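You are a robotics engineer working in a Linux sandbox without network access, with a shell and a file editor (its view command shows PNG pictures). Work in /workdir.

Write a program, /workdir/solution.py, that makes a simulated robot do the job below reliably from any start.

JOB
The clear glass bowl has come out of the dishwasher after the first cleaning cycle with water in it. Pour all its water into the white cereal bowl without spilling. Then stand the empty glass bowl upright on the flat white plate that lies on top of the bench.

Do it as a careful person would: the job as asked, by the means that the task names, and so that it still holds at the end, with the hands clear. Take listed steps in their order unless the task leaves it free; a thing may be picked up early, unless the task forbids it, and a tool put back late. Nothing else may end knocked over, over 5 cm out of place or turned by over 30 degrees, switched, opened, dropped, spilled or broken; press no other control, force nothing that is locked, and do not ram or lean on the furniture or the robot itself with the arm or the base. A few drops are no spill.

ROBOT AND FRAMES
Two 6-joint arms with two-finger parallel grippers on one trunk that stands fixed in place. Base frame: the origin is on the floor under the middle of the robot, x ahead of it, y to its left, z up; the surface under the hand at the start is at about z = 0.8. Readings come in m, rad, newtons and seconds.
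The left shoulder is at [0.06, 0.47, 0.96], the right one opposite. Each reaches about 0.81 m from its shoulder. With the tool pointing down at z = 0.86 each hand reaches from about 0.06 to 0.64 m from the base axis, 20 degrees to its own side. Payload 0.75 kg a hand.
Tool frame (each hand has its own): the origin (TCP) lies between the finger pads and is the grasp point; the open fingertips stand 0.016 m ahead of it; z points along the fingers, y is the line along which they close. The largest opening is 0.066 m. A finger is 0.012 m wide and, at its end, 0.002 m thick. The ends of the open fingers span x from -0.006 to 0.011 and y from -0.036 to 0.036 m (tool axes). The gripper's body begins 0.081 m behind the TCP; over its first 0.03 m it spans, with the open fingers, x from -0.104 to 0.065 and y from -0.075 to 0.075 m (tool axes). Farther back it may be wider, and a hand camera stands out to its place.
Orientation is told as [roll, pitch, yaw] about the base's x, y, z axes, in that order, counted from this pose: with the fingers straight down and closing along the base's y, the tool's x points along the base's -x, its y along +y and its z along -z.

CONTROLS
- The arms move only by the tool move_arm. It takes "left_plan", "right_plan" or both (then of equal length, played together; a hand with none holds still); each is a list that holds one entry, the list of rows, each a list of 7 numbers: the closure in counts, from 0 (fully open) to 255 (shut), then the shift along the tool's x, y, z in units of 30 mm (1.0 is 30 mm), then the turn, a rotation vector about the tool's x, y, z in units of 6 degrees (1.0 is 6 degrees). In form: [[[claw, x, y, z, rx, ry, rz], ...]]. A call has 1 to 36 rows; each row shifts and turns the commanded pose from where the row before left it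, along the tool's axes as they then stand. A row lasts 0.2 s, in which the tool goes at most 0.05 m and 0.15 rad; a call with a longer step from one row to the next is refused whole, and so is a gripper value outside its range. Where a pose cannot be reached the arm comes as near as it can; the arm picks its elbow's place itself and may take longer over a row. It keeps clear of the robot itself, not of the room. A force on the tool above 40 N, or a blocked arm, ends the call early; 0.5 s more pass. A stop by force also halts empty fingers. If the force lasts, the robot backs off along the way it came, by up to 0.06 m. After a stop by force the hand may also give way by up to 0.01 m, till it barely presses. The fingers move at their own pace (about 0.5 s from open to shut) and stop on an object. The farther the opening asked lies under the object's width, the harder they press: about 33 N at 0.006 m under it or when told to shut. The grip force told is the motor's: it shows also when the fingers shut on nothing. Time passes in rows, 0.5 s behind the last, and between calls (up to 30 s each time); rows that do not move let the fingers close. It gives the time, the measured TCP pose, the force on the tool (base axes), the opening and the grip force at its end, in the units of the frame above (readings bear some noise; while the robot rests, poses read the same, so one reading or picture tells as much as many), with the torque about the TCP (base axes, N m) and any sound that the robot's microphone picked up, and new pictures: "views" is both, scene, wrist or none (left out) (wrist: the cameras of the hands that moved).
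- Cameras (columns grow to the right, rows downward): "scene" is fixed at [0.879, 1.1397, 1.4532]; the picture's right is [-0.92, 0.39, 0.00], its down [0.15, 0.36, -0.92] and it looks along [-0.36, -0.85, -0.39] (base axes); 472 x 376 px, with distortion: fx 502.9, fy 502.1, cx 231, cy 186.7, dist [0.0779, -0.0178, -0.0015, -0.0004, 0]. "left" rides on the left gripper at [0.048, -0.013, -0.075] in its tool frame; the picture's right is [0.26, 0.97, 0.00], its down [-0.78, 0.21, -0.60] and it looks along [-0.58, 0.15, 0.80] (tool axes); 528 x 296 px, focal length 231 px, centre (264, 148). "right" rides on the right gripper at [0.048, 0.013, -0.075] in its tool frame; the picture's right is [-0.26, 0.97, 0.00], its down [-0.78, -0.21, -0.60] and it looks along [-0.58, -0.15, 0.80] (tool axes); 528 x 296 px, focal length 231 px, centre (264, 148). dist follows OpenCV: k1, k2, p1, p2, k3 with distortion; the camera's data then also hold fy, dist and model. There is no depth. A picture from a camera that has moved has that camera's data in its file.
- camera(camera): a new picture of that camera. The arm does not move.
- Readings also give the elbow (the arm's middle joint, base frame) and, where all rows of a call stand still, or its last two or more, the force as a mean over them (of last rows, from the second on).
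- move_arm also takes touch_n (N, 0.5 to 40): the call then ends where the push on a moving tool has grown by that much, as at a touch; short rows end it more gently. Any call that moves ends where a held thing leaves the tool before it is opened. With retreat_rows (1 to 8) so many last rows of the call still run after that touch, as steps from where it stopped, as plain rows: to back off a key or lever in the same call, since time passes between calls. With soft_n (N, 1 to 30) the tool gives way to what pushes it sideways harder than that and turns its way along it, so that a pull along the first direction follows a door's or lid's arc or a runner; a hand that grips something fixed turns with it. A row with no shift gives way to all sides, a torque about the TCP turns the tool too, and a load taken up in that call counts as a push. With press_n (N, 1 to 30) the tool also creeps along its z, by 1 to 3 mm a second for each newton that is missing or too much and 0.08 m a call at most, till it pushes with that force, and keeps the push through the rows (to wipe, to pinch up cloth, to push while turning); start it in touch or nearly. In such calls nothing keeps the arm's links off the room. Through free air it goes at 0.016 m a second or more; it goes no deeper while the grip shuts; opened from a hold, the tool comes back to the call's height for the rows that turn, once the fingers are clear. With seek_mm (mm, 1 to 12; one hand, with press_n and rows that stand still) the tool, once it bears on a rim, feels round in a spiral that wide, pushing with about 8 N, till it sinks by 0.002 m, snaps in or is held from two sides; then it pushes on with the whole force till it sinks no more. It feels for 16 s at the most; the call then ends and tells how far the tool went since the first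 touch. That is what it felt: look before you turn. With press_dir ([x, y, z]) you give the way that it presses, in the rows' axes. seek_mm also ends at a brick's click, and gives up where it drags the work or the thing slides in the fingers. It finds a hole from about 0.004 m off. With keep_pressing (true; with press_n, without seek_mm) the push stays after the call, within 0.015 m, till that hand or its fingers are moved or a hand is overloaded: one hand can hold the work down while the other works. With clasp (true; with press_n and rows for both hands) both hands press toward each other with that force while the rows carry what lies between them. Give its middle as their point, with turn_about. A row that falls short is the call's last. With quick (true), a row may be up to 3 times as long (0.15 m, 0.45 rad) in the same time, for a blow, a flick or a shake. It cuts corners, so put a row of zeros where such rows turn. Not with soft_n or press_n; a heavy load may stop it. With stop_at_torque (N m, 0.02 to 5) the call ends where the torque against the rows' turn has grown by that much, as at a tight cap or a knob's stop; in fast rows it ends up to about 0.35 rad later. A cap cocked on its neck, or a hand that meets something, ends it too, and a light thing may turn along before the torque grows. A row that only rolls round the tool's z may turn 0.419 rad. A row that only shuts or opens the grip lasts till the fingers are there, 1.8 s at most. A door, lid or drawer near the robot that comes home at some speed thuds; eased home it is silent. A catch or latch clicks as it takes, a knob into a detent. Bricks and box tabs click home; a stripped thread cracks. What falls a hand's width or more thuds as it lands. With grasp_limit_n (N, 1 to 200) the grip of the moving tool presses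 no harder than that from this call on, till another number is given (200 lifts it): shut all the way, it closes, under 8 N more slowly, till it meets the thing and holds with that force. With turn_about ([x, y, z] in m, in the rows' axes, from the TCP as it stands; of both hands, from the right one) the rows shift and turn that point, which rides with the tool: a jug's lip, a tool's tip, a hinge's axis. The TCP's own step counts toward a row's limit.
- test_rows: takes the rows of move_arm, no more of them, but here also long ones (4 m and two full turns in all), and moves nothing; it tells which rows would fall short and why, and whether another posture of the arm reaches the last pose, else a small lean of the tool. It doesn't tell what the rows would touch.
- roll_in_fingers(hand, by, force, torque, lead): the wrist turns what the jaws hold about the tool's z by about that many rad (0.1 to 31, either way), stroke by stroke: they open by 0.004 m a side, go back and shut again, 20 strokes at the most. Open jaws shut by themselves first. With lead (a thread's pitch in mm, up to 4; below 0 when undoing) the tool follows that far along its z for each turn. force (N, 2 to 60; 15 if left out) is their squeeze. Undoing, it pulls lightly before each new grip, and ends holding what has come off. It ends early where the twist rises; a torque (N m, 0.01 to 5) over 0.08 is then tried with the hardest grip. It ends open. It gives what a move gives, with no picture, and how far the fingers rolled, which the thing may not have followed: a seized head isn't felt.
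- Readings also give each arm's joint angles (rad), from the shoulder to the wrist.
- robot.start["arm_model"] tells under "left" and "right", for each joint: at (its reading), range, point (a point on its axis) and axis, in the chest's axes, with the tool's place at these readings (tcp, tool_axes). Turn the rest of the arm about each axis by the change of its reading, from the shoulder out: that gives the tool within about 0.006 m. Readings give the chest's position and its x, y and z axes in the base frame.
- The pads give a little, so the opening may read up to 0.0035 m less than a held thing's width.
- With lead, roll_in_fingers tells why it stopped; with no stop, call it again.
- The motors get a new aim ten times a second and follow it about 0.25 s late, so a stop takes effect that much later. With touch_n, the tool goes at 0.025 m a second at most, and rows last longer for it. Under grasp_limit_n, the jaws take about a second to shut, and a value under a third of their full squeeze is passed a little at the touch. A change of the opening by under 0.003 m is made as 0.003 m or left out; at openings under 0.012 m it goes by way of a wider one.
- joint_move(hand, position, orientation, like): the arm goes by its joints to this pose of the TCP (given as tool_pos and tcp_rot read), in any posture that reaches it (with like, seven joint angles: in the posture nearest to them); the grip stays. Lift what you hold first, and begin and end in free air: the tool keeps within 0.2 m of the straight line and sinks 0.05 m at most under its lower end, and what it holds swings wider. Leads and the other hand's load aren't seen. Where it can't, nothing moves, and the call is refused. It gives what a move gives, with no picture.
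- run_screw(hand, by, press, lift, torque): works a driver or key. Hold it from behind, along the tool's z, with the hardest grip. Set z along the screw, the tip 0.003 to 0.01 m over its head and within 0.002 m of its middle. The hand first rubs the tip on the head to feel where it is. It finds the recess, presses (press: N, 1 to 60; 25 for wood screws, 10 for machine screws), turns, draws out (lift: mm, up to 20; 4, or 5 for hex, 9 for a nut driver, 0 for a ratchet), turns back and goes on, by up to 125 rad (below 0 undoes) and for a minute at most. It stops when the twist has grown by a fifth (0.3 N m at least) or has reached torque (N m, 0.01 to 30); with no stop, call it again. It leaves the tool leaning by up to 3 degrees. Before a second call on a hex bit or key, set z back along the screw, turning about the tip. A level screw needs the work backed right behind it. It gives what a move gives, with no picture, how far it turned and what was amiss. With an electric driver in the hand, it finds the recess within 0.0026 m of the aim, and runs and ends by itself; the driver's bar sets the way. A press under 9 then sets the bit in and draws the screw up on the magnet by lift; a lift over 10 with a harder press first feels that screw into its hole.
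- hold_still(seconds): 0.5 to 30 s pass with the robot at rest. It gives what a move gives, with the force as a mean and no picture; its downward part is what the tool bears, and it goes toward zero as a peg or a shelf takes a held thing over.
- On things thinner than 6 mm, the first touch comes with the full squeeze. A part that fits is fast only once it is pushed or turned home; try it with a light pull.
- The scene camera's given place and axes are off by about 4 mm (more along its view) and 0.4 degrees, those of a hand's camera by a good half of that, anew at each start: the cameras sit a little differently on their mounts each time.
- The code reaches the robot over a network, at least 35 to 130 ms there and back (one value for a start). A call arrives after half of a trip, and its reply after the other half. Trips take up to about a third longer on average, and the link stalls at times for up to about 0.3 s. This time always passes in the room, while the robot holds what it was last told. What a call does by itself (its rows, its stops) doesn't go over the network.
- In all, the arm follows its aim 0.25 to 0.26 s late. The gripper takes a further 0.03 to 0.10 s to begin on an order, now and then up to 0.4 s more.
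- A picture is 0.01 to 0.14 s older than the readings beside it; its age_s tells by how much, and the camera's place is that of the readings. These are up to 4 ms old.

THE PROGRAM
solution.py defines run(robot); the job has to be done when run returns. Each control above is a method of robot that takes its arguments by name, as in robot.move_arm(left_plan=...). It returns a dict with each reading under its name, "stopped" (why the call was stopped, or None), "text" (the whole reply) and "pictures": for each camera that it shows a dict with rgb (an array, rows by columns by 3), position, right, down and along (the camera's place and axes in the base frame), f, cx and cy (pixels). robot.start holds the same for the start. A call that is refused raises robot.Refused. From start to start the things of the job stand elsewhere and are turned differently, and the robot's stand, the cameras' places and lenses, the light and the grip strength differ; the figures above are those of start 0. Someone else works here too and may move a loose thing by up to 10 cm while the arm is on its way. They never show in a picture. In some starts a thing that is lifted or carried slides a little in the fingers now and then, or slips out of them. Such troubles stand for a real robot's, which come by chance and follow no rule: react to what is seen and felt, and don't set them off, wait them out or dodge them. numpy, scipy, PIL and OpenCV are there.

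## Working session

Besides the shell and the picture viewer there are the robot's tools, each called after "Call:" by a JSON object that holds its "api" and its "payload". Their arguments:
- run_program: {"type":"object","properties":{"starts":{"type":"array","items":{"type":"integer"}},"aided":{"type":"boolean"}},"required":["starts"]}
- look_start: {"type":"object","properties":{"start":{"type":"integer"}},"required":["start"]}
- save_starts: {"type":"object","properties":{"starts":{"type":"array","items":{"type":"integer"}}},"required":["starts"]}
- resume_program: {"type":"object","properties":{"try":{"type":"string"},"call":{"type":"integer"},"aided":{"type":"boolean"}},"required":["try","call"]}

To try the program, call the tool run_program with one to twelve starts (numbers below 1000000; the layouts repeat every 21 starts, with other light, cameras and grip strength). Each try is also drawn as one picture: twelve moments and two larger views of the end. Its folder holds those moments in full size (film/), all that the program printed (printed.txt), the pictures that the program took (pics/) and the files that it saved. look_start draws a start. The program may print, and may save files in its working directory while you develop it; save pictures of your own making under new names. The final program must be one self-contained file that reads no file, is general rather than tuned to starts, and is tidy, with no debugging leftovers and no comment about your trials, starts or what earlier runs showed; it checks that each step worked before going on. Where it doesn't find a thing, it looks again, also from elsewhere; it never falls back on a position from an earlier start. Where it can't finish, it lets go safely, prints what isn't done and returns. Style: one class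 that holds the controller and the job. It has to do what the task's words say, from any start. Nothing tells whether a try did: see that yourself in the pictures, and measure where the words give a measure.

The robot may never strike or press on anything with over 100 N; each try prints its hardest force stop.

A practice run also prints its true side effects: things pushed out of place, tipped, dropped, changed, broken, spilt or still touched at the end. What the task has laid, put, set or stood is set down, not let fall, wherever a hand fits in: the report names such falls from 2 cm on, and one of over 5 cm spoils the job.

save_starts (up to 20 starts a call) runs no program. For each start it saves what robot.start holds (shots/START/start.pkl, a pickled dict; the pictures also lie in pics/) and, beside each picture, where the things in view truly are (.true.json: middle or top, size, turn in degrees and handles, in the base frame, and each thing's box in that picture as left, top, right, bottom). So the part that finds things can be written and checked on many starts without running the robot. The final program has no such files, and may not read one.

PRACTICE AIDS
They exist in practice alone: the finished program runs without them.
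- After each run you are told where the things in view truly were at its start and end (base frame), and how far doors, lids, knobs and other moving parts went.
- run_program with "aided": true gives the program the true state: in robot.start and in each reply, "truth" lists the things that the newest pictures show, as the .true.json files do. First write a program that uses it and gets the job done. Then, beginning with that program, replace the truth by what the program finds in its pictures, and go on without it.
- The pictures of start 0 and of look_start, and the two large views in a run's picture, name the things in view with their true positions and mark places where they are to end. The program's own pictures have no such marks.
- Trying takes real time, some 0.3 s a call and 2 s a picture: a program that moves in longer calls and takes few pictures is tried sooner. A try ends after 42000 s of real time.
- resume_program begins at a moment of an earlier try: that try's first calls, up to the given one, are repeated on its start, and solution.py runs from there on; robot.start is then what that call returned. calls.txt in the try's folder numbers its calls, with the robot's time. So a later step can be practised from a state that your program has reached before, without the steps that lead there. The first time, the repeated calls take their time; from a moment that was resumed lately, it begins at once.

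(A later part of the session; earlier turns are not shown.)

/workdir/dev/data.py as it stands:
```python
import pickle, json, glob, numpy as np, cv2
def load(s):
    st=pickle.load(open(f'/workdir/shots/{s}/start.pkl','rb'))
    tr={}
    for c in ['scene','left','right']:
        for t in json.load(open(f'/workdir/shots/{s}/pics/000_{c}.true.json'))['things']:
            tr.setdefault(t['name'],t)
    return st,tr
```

View /workdir/dev/m0.png

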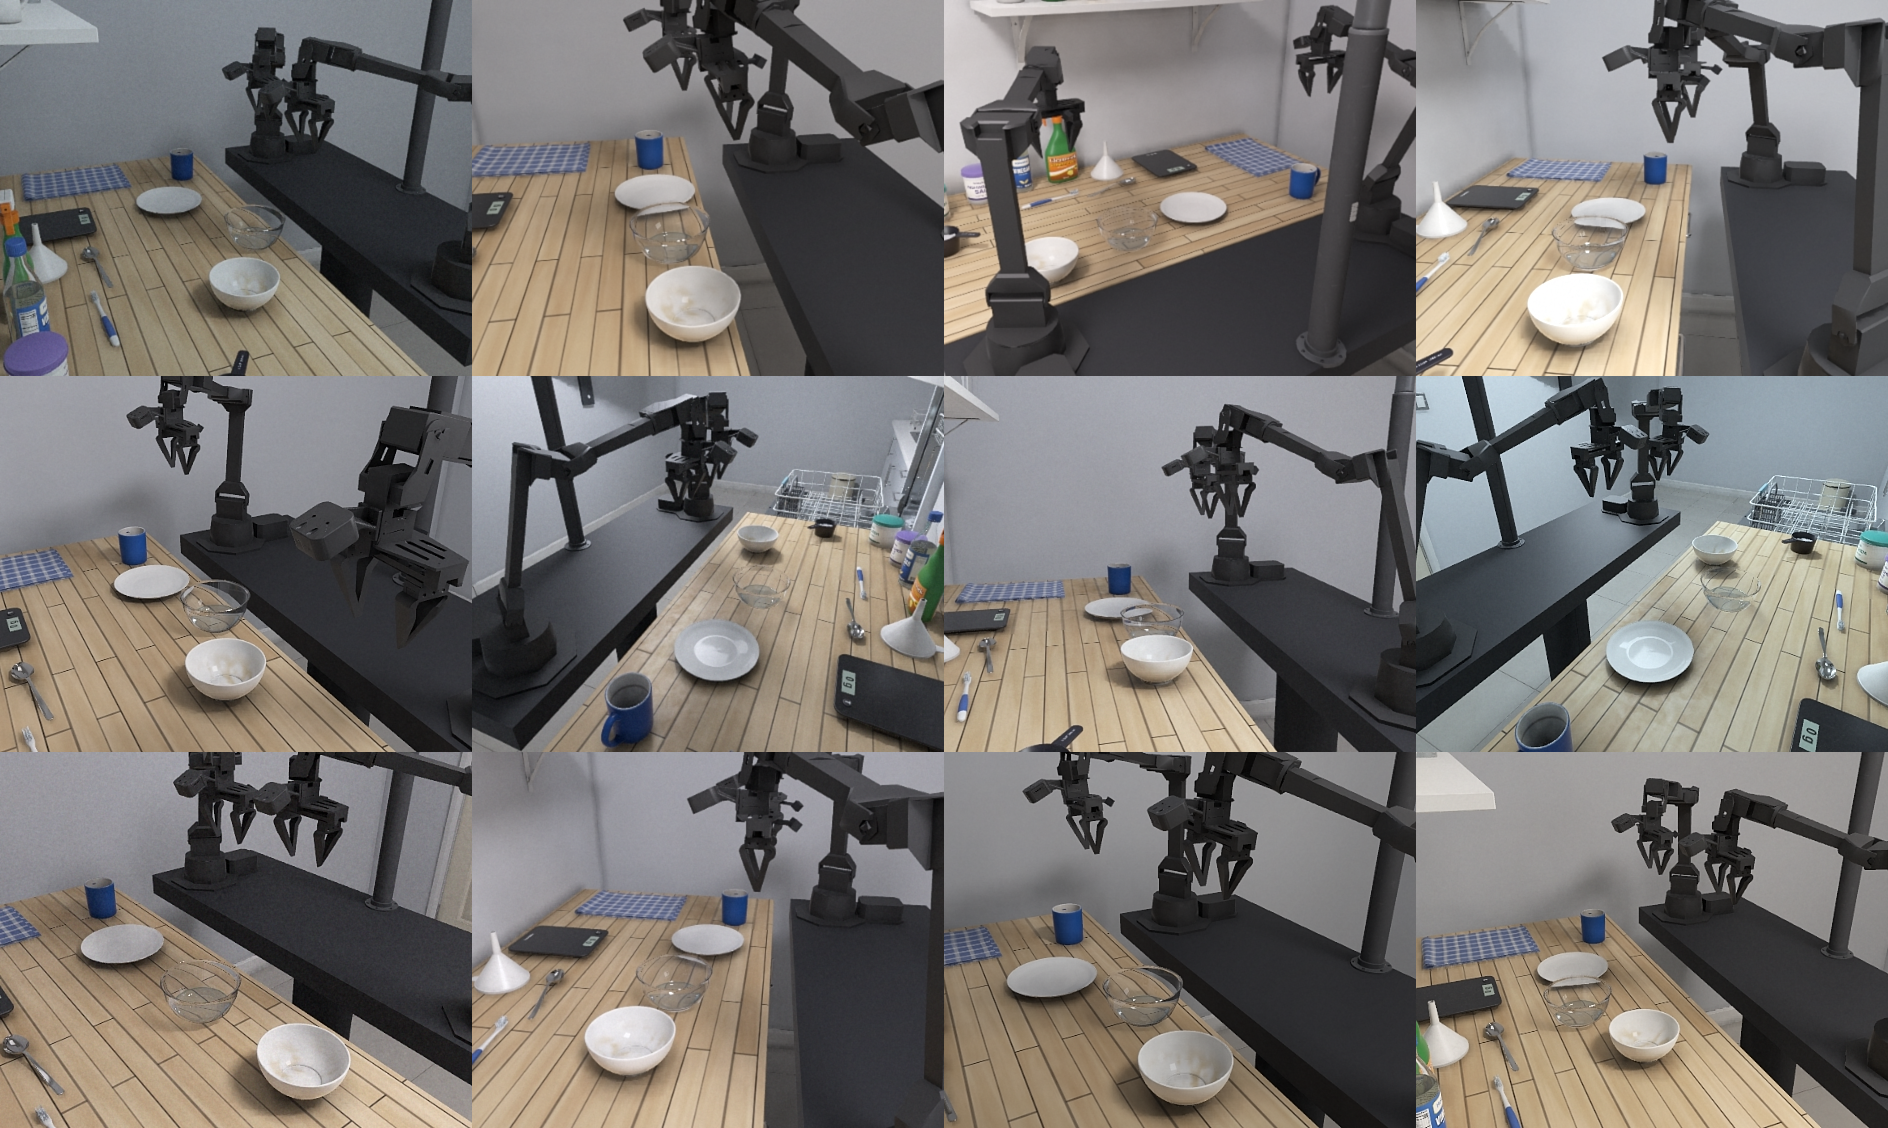

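View /workdir/dev/m1.png

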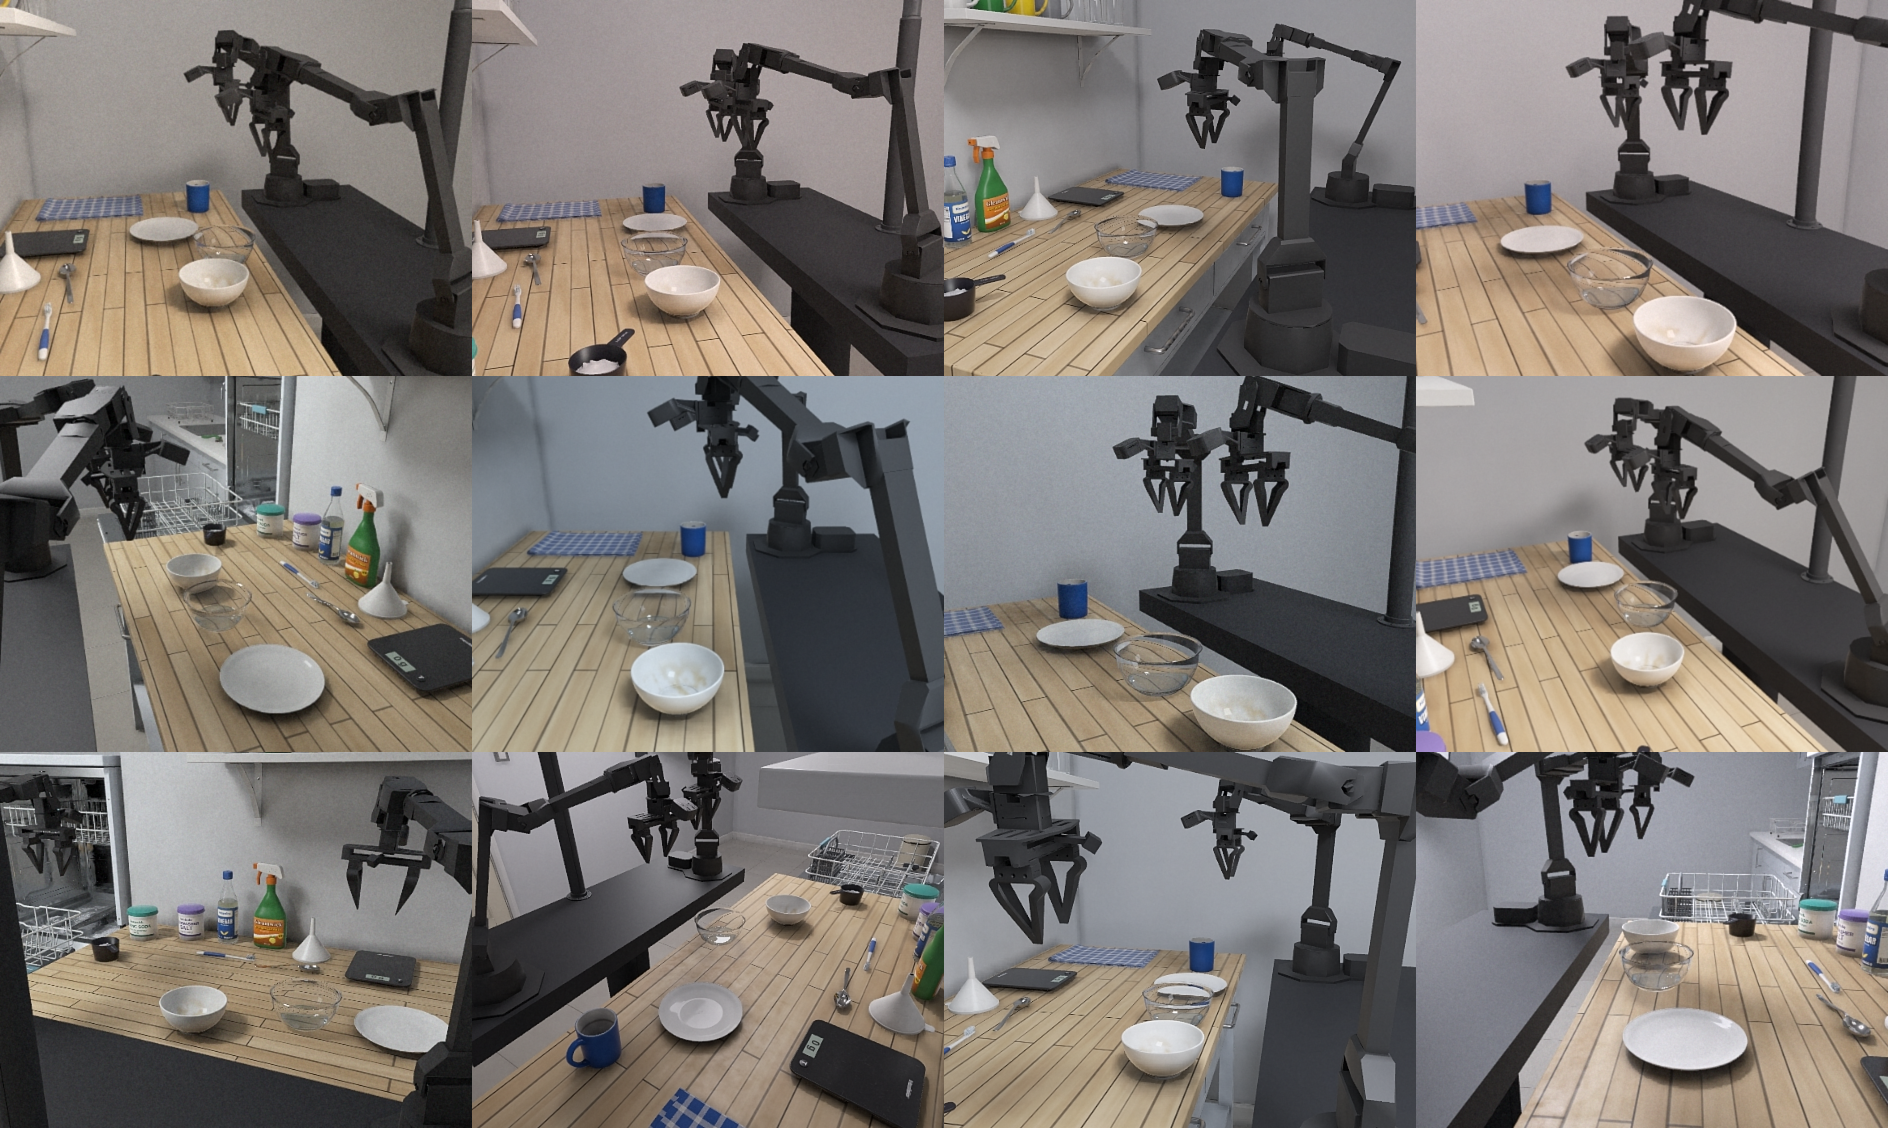

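```bash
cd /workdir/dev; python3 -c "
from data import *
ims=[]
for s in range(6):
    p=load(s)[0]['pictures']
    ims.append(np.hstack([p['right']['rgb'],p['left']['rgb']]))
cv2.imwrite('w0.png',np.vstack([np.hstack([ims[i*2],ims[i*2+1]]) for i in range(3)])[:,:,::-1])
ims=[]
for s in [1,4,8,10,15,18,33,34,26,17,23,20]:
    st,tr=load(s)
    t=[t for t in json.load(open(f'/workdir/shots/{s}/pics/000_scene.true.json'))['things'] if t['name']=='glass bowl'][0]
    b=t['box'];cx=(b[0]+b[2])//2;cy=(b[1]+b[3])//2
    im=cv2.getRectSubPix(st['pictures']['scene']['rgb'],(110,90),(cx,cy))
    ims.append(cv2.resize(im,None,fx=4,fy=4,interpolation=cv2.INTER_CUBIC))
cv2.imwrite('g0.png',np.vstack([np.hstack(ims[i*4:i*4+4]) for i in range(3)])[:,:,::-1])
"
```

```text
(no output)
```

View /workdir/dev/w0.png

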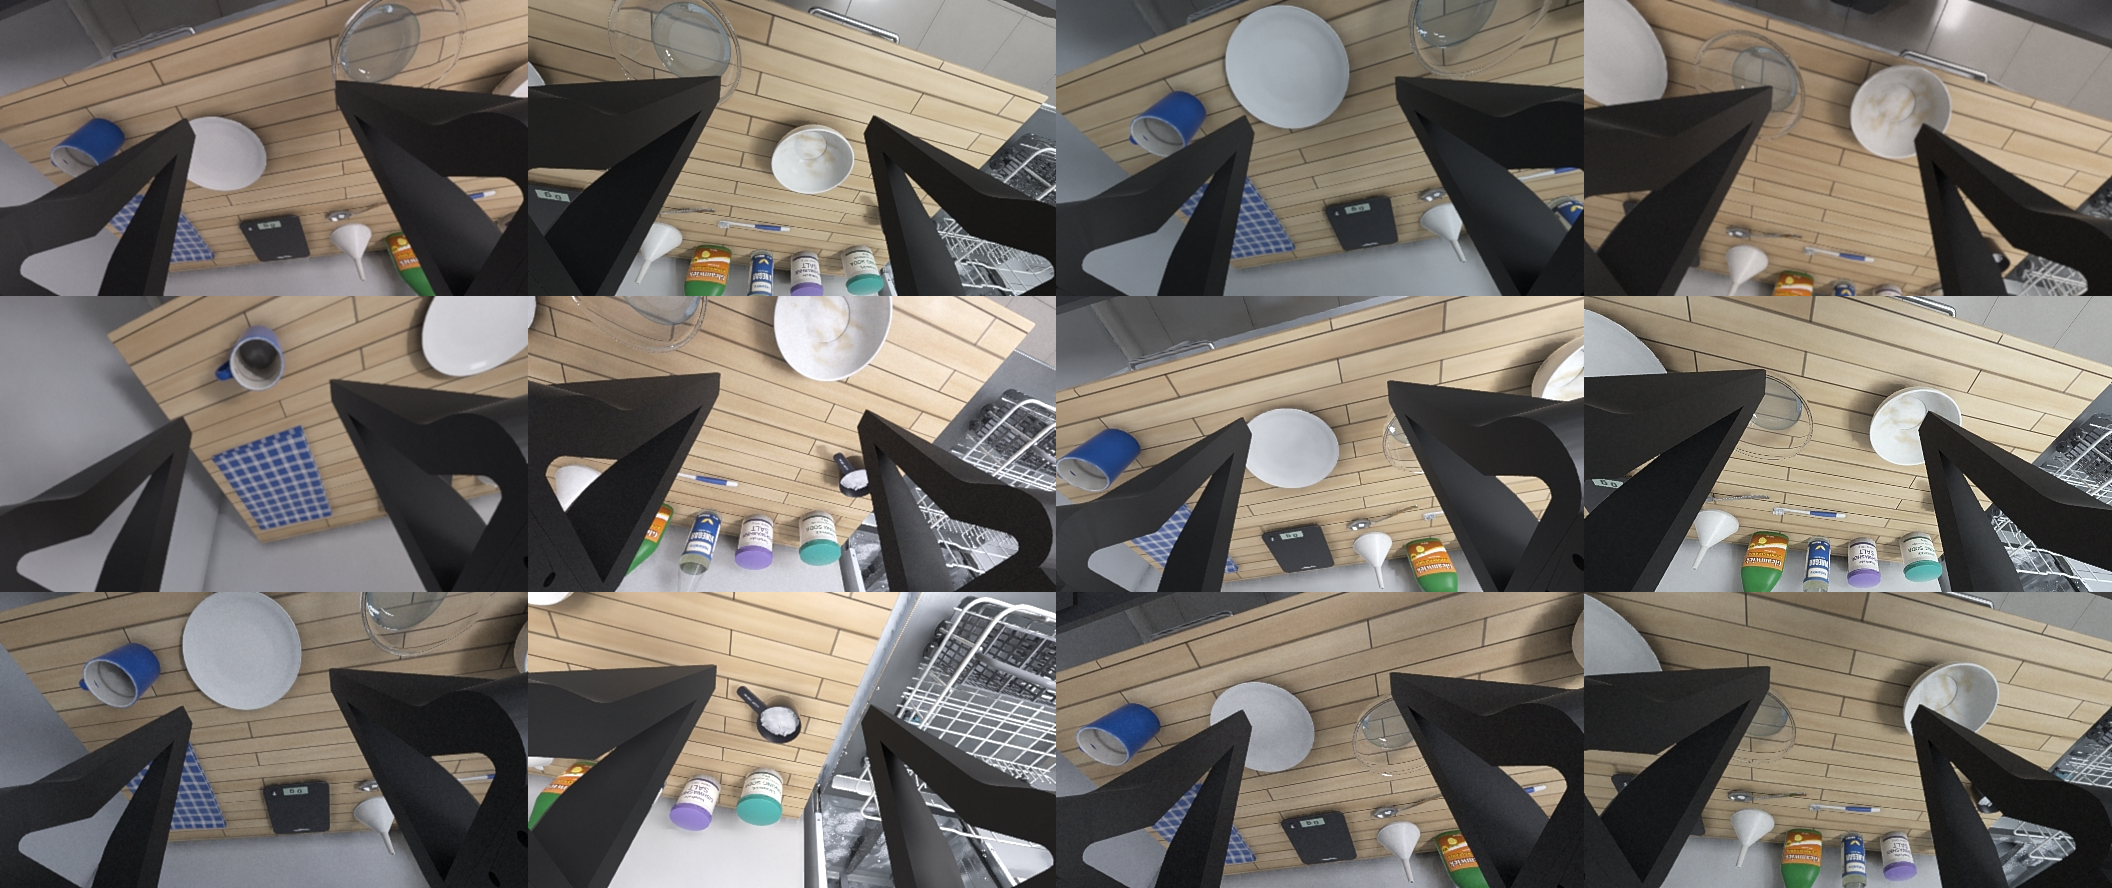

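View /workdir/dev/g0.png

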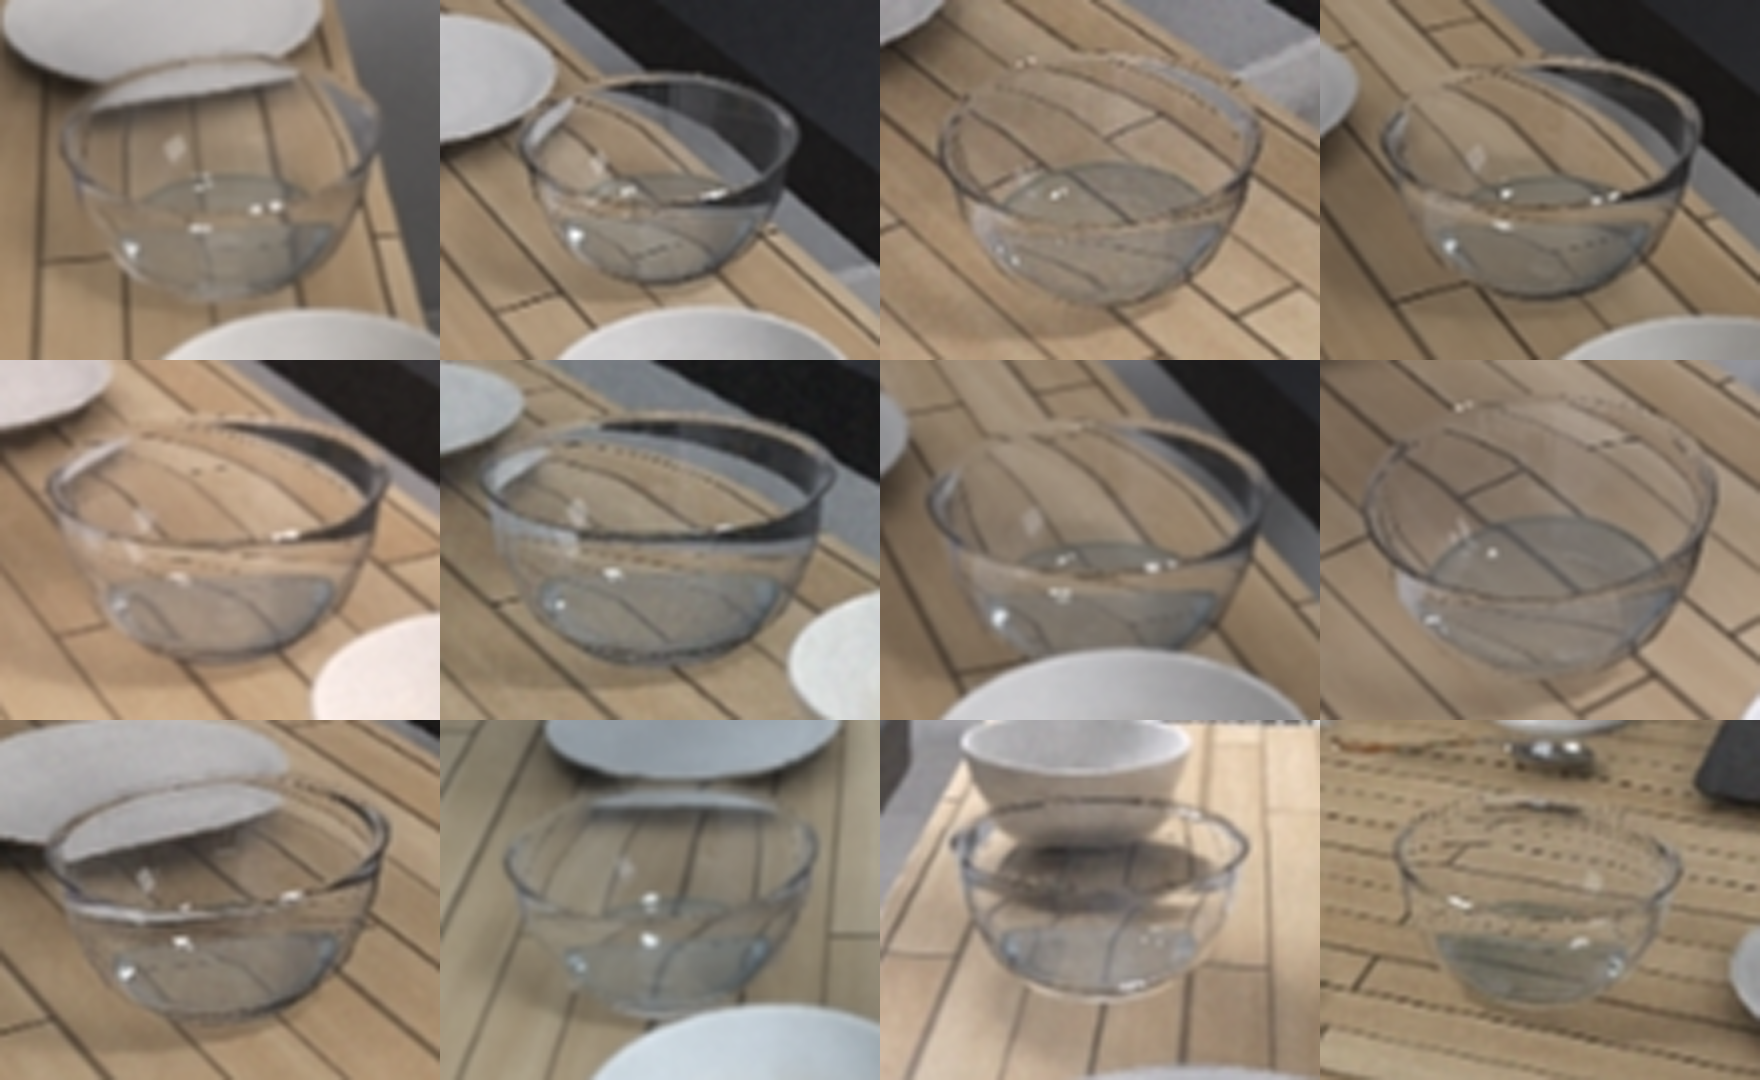

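```bash
cd /workdir/dev; python3 -c "
from data import *
for s in range(21):
    st,tr=load(s)
    L=np.array([.06,.47]);R=np.array([.06,-.47])
    g,c,p=[np.array(tr[k]['centre'][:2]) for k in ['glass bowl','used cereal bowl','side plate']]
    n=np.linalg.norm
    print(s,'L: g %.2f c %.2f p %.2f   R: g %.2f c %.2f p %.2f   g-c %.3f g-p %.3f c-p %.3f'%(n(g-L),n(c-L),n(p-L),n(g-R),n(c-R),n(p-R),n(g-c),n(g-p),n(c-p)))
"
cat > kin.py <<'E'
import numpy as np
from scipy.spatial.transform import Rotation as Rot
DOWN=np.diag([-1.,1.,-1.])
def rot(v): return Rot.from_rotvec(v).as_matrix()
def rpy(r): return Rot.from_euler('xyz',r).as_matrix()@DOWN
def to_rpy(R): return Rot.from_matrix(R@DOWN).as_euler('xyz')
def fk(m,q):
    R=np.array(m['tool_axes']).T; p=np.array(m['tcp'],float)
    for j in [6,5,4,3,1,0]:
        a=np.array(m['axis'][j]);a=a/np.linalg.norm(a); o=np.array(m['point'][j])
        T=rot(a*(q[j]-m['at'][j])); p=o+T@(p-o); R=T@R
    return p+[0,0,.96],R
E
python3 -c "
from data import *
from kin import *
np.set_printoptions(precision=4,suppress=True)
for s in [0,2,4]:
  st,_=load(s)
  for h in ['left','right']:
    m=st['arm_model'][h]
    p,R=fk(m,np.zeros(7)); print(h,p,R.T.ravel())
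    P=np.array(m['point']);print(np.linalg.norm(P[3]-P[1]),np.linalg.norm(P[5]-P[3]),np.linalg.norm(m['tcp']-P[5]))
    pic=st['pictures'][h]; R=rpy(st[h+'_tcp_rot']); print(R.T@(pic['position']-st[h+'_tool_pos']),R.T@pic['right'],R.T@pic['down'],R.T@pic['along'])
"

```

```text
0 L: g 0.50 c 0.47 p 0.84   R: g 0.63 c 0.89 p 0.50   g-c 0.265 g-p 0.346 c-p 0.546
1 L: g 0.63 c 0.44 p 0.87   R: g 0.50 c 0.68 p 0.36   g-c 0.222 g-p 0.259 c-p 0.481
2 L: g 0.47 c 0.30 p 0.71   R: g 0.66 c 0.86 p 0.50   g-c 0.232 g-p 0.260 c-p 0.491
3 L: g 0.57 c 0.41 p 0.77   R: g 0.70 c 0.89 p 0.53   g-c 0.246 g-p 0.255 c-p 0.500
4 L: g 0.62 c 0.49 p 0.88   R: g 0.44 c 0.68 p 0.32   g-c 0.244 g-p 0.261 c-p 0.480
5 L: g 0.64 c 0.36 p 0.82   R: g 0.60 c 0.83 p 0.42   g-c 0.331 g-p 0.246 c-p 0.563
6 L: g 0.61 c 0.49 p 0.85   R: g 0.58 c 0.78 p 0.47   g-c 0.219 g-p 0.256 c-p 0.467
7 L: g 0.64 c 0.42 p 0.79   R: g 0.74 c 0.86 p 0.49   g-c 0.250 g-p 0.295 c-p 0.499
8 L: g 0.57 c 0.40 p 0.84   R: g 0.65 c 0.87 p 0.44   g-c 0.266 g-p 0.330 c-p 0.596
9 L: g 0.57 c 0.46 p 0.81   R: g 0.62 c 0.81 p 0.40   g-c 0.206 g-p 0.300 c-p 0.506
10 L: g 0.62 c 0.45 p 0.89   R: g 0.47 c 0.69 p 0.42   g-c 0.243 g-p 0.260 c-p 0.477
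11 L: g 0.70 c 0.51 p 0.85   R: g 0.70 c 0.79 p 0.52   g-c 0.211 g-p 0.249 c-p 0.436
12 L: g 0.59 c 0.47 p 0.87   R: g 0.51 c 0.70 p 0.46   g-c 0.202 g-p 0.274 c-p 0.438
13 L: g 0.58 c 0.44 p 0.85   R: g 0.69 c 0.87 p 0.41   g-c 0.229 g-p 0.371 c-p 0.596
14 L: g 0.58 c 0.39 p 0.78   R: g 0.77 c 0.94 p 0.57   g-c 0.265 g-p 0.282 c-p 0.540
15 L: g 0.49 c 0.34 p 0.80   R: g 0.66 c 0.86 p 0.42   g-c 0.232 g-p 0.356 c-p 0.587
16 L: g 0.60 c 0.48 p 0.80   R: g 0.66 c 0.83 p 0.52   g-c 0.201 g-p 0.239 c-p 0.440
17 L: g 0.58 c 0.38 p 0.86   R: g 0.59 c 0.75 p 0.41   g-c 0.224 g-p 0.312 c-p 0.532
18 L: g 0.61 c 0.43 p 0.90   R: g 0.57 c 0.74 p 0.41   g-c 0.221 g-p 0.322 c-p 0.543
19 L: g 0.56 c 0.45 p 0.87   R: g 0.52 c 0.78 p 0.33   g-c 0.259 g-p 0.318 c-p 0.556
20 L: g 0.75 c 0.50 p 0.94   R: g 0.47 c 0.58 p 0.41   g-c 0.250 g-p 0.209 c-p 0.453
left [0.1195 0.47   1.7599] [ 1.     -0.0008  0.0008  0.0008  1.     -0.0001 -0.0008  0.0001  1.    ]
0.3058184428709295 0.30009748416139714 0.19981171136847808
[ 0.0486 -0.0131 -0.0751] [0.2565 0.9665 0.0011] [-0.7759  0.2066 -0.596 ] [-0.5762  0.152   0.803 ]
right [ 0.1195 -0.4701  1.7597] [ 1.      0.0008  0.0006 -0.0008  1.      0.     -0.0007 -0.      1.    ]
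0.305827549445762 0.3000220325242798 0.19971634885506995
[ 0.0481  0.013  -0.0741] [-0.2561  0.9667  0.0023] [-0.7763 -0.2043 -0.5963] [-0.5759 -0.1544  0.8028]
left [0.1194 0.47   1.7597] [ 1.     -0.0007  0.0008  0.0007  1.     -0.     -0.0008  0.      1.    ]
0.30583663940084094 0.29998839977572467 0.19970986455355677
[ 0.0465 -0.0134 -0.0749] [ 0.2564  0.9665 -0.0014] [-0.7761  0.205  -0.5962] [-0.576   0.154   0.8028]
right [ 0.1194 -0.47    1.7597] [ 1.      0.0008  0.0009 -0.0009  1.      0.0001 -0.0009 -0.0001  1.    ]
0.30586707897385756 0.2999740322094564 0.1997042563392178
[ 0.048   0.0118 -0.0744] [-0.2549  0.967  -0.0021] [-0.7757 -0.2057 -0.5966] [-0.5773 -0.1505  0.8025]
left [0.1195 0.47   1.7597] [ 1.     -0.0009  0.0007  0.0009  1.     -0.     -0.0007  0.      1.    ]
0.30584262292885206 0.3000050999566507 0.19971221795373462
[ 0.0466 -0.0123 -0.075 ] [0.2576 0.9662 0.0008] [-0.7761  0.2075 -0.5956] [-0.5756  0.1528  0.8034]
right [ 0.1195 -0.47    1.7598] [ 1.      0.0006  0.0006 -0.0006  1.      0.0001 -0.0006 -0.0001  1.    ]
0.3058738301980083 0.30001514961748177 0.19980943421170083
[ 0.0469  0.0124 -0.0746] [-0.254   0.9672  0.0003] [-0.7769 -0.2038 -0.5955] [-0.5759 -0.1515  0.8033]
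```

```bash
cd /workdir/dev; cat > viz.py <<'E'
import numpy as np, cv2
def project(p,P):
    d=np.asarray(P,float)-p['position']
    z=d@p['along']; x=d@p['right']/z; y=d@p['down']/z
    if 'dist' in p:
        k1,k2,p1,p2,k3=p['dist']; r=x*x+y*y; g=1+k1*r+k2*r*r+k3*r**3
        x,y=x*g+2*p1*x*y+p2*(r+2*x*x), y*g+p1*(r+2*y*y)+2*p2*x*y
    uv=np.stack([p['f']*x+p['cx'],p.get('fy',p['f'])*y+p['cy']],-1)
    uv[z<0.01]=np.nan
    return uv
def circ(c,r,z,n=60):
    a=np.linspace(0,2*np.pi,n,endpoint=False)
    return np.stack([c[0]+r*np.cos(a),c[1]+r*np.sin(a),np.full(n,z)],-1)
def dots(im,uv,k,col):
    for u,v in uv:
        if np.isfinite(u) and abs(u)<5000 and abs(v)<5000: cv2.circle(im,(int(round((u)*k-.5)),int(round((v)*k-.5))),1,col,-1)
def overlay(p,tr,k=2):
    im=cv2.resize(p['rgb'],None,fx=k,fy=k,interpolation=cv2.INTER_CUBIC)
    for n,t in tr.items():
        if n in('glass bowl','used cereal bowl','side plate'):
            dots(im,project(p,circ(t['centre'],t['size'][0]/2,t['foot_top_z'][1])),k,(255,0,0))
    return im
def grid(ims,n):
    h=max(i.shape[0] for i in ims);w=max(i.shape[1] for i in ims)
    ims=[np.pad(i,((0,h-i.shape[0]),(0,w-i.shape[1]),(0,0))) for i in ims]
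    while len(ims)%n: ims.append(np.zeros_like(ims[0]))
    return np.vstack([np.hstack(ims[i:i+n]) for i in range(0,len(ims),n)])
def save(f,im): cv2.imwrite(f,im[:,:,::-1])
E
python3 -c "
from data import *
from viz import *
ims=[]
for s in [1,3,5]:
    st,tr=load(s)
    for c in ['right','left']: ims.append(overlay(st['pictures'][c],tr))
save('o.png',grid(ims,2))
ims=[]
for s in [1,3,5,8]:
    st,tr=load(s)
    ims.append(overlay(st['pictures']['scene'],tr))
save('o2.png',grid(ims,2))
"

```

```text
(no output)
```

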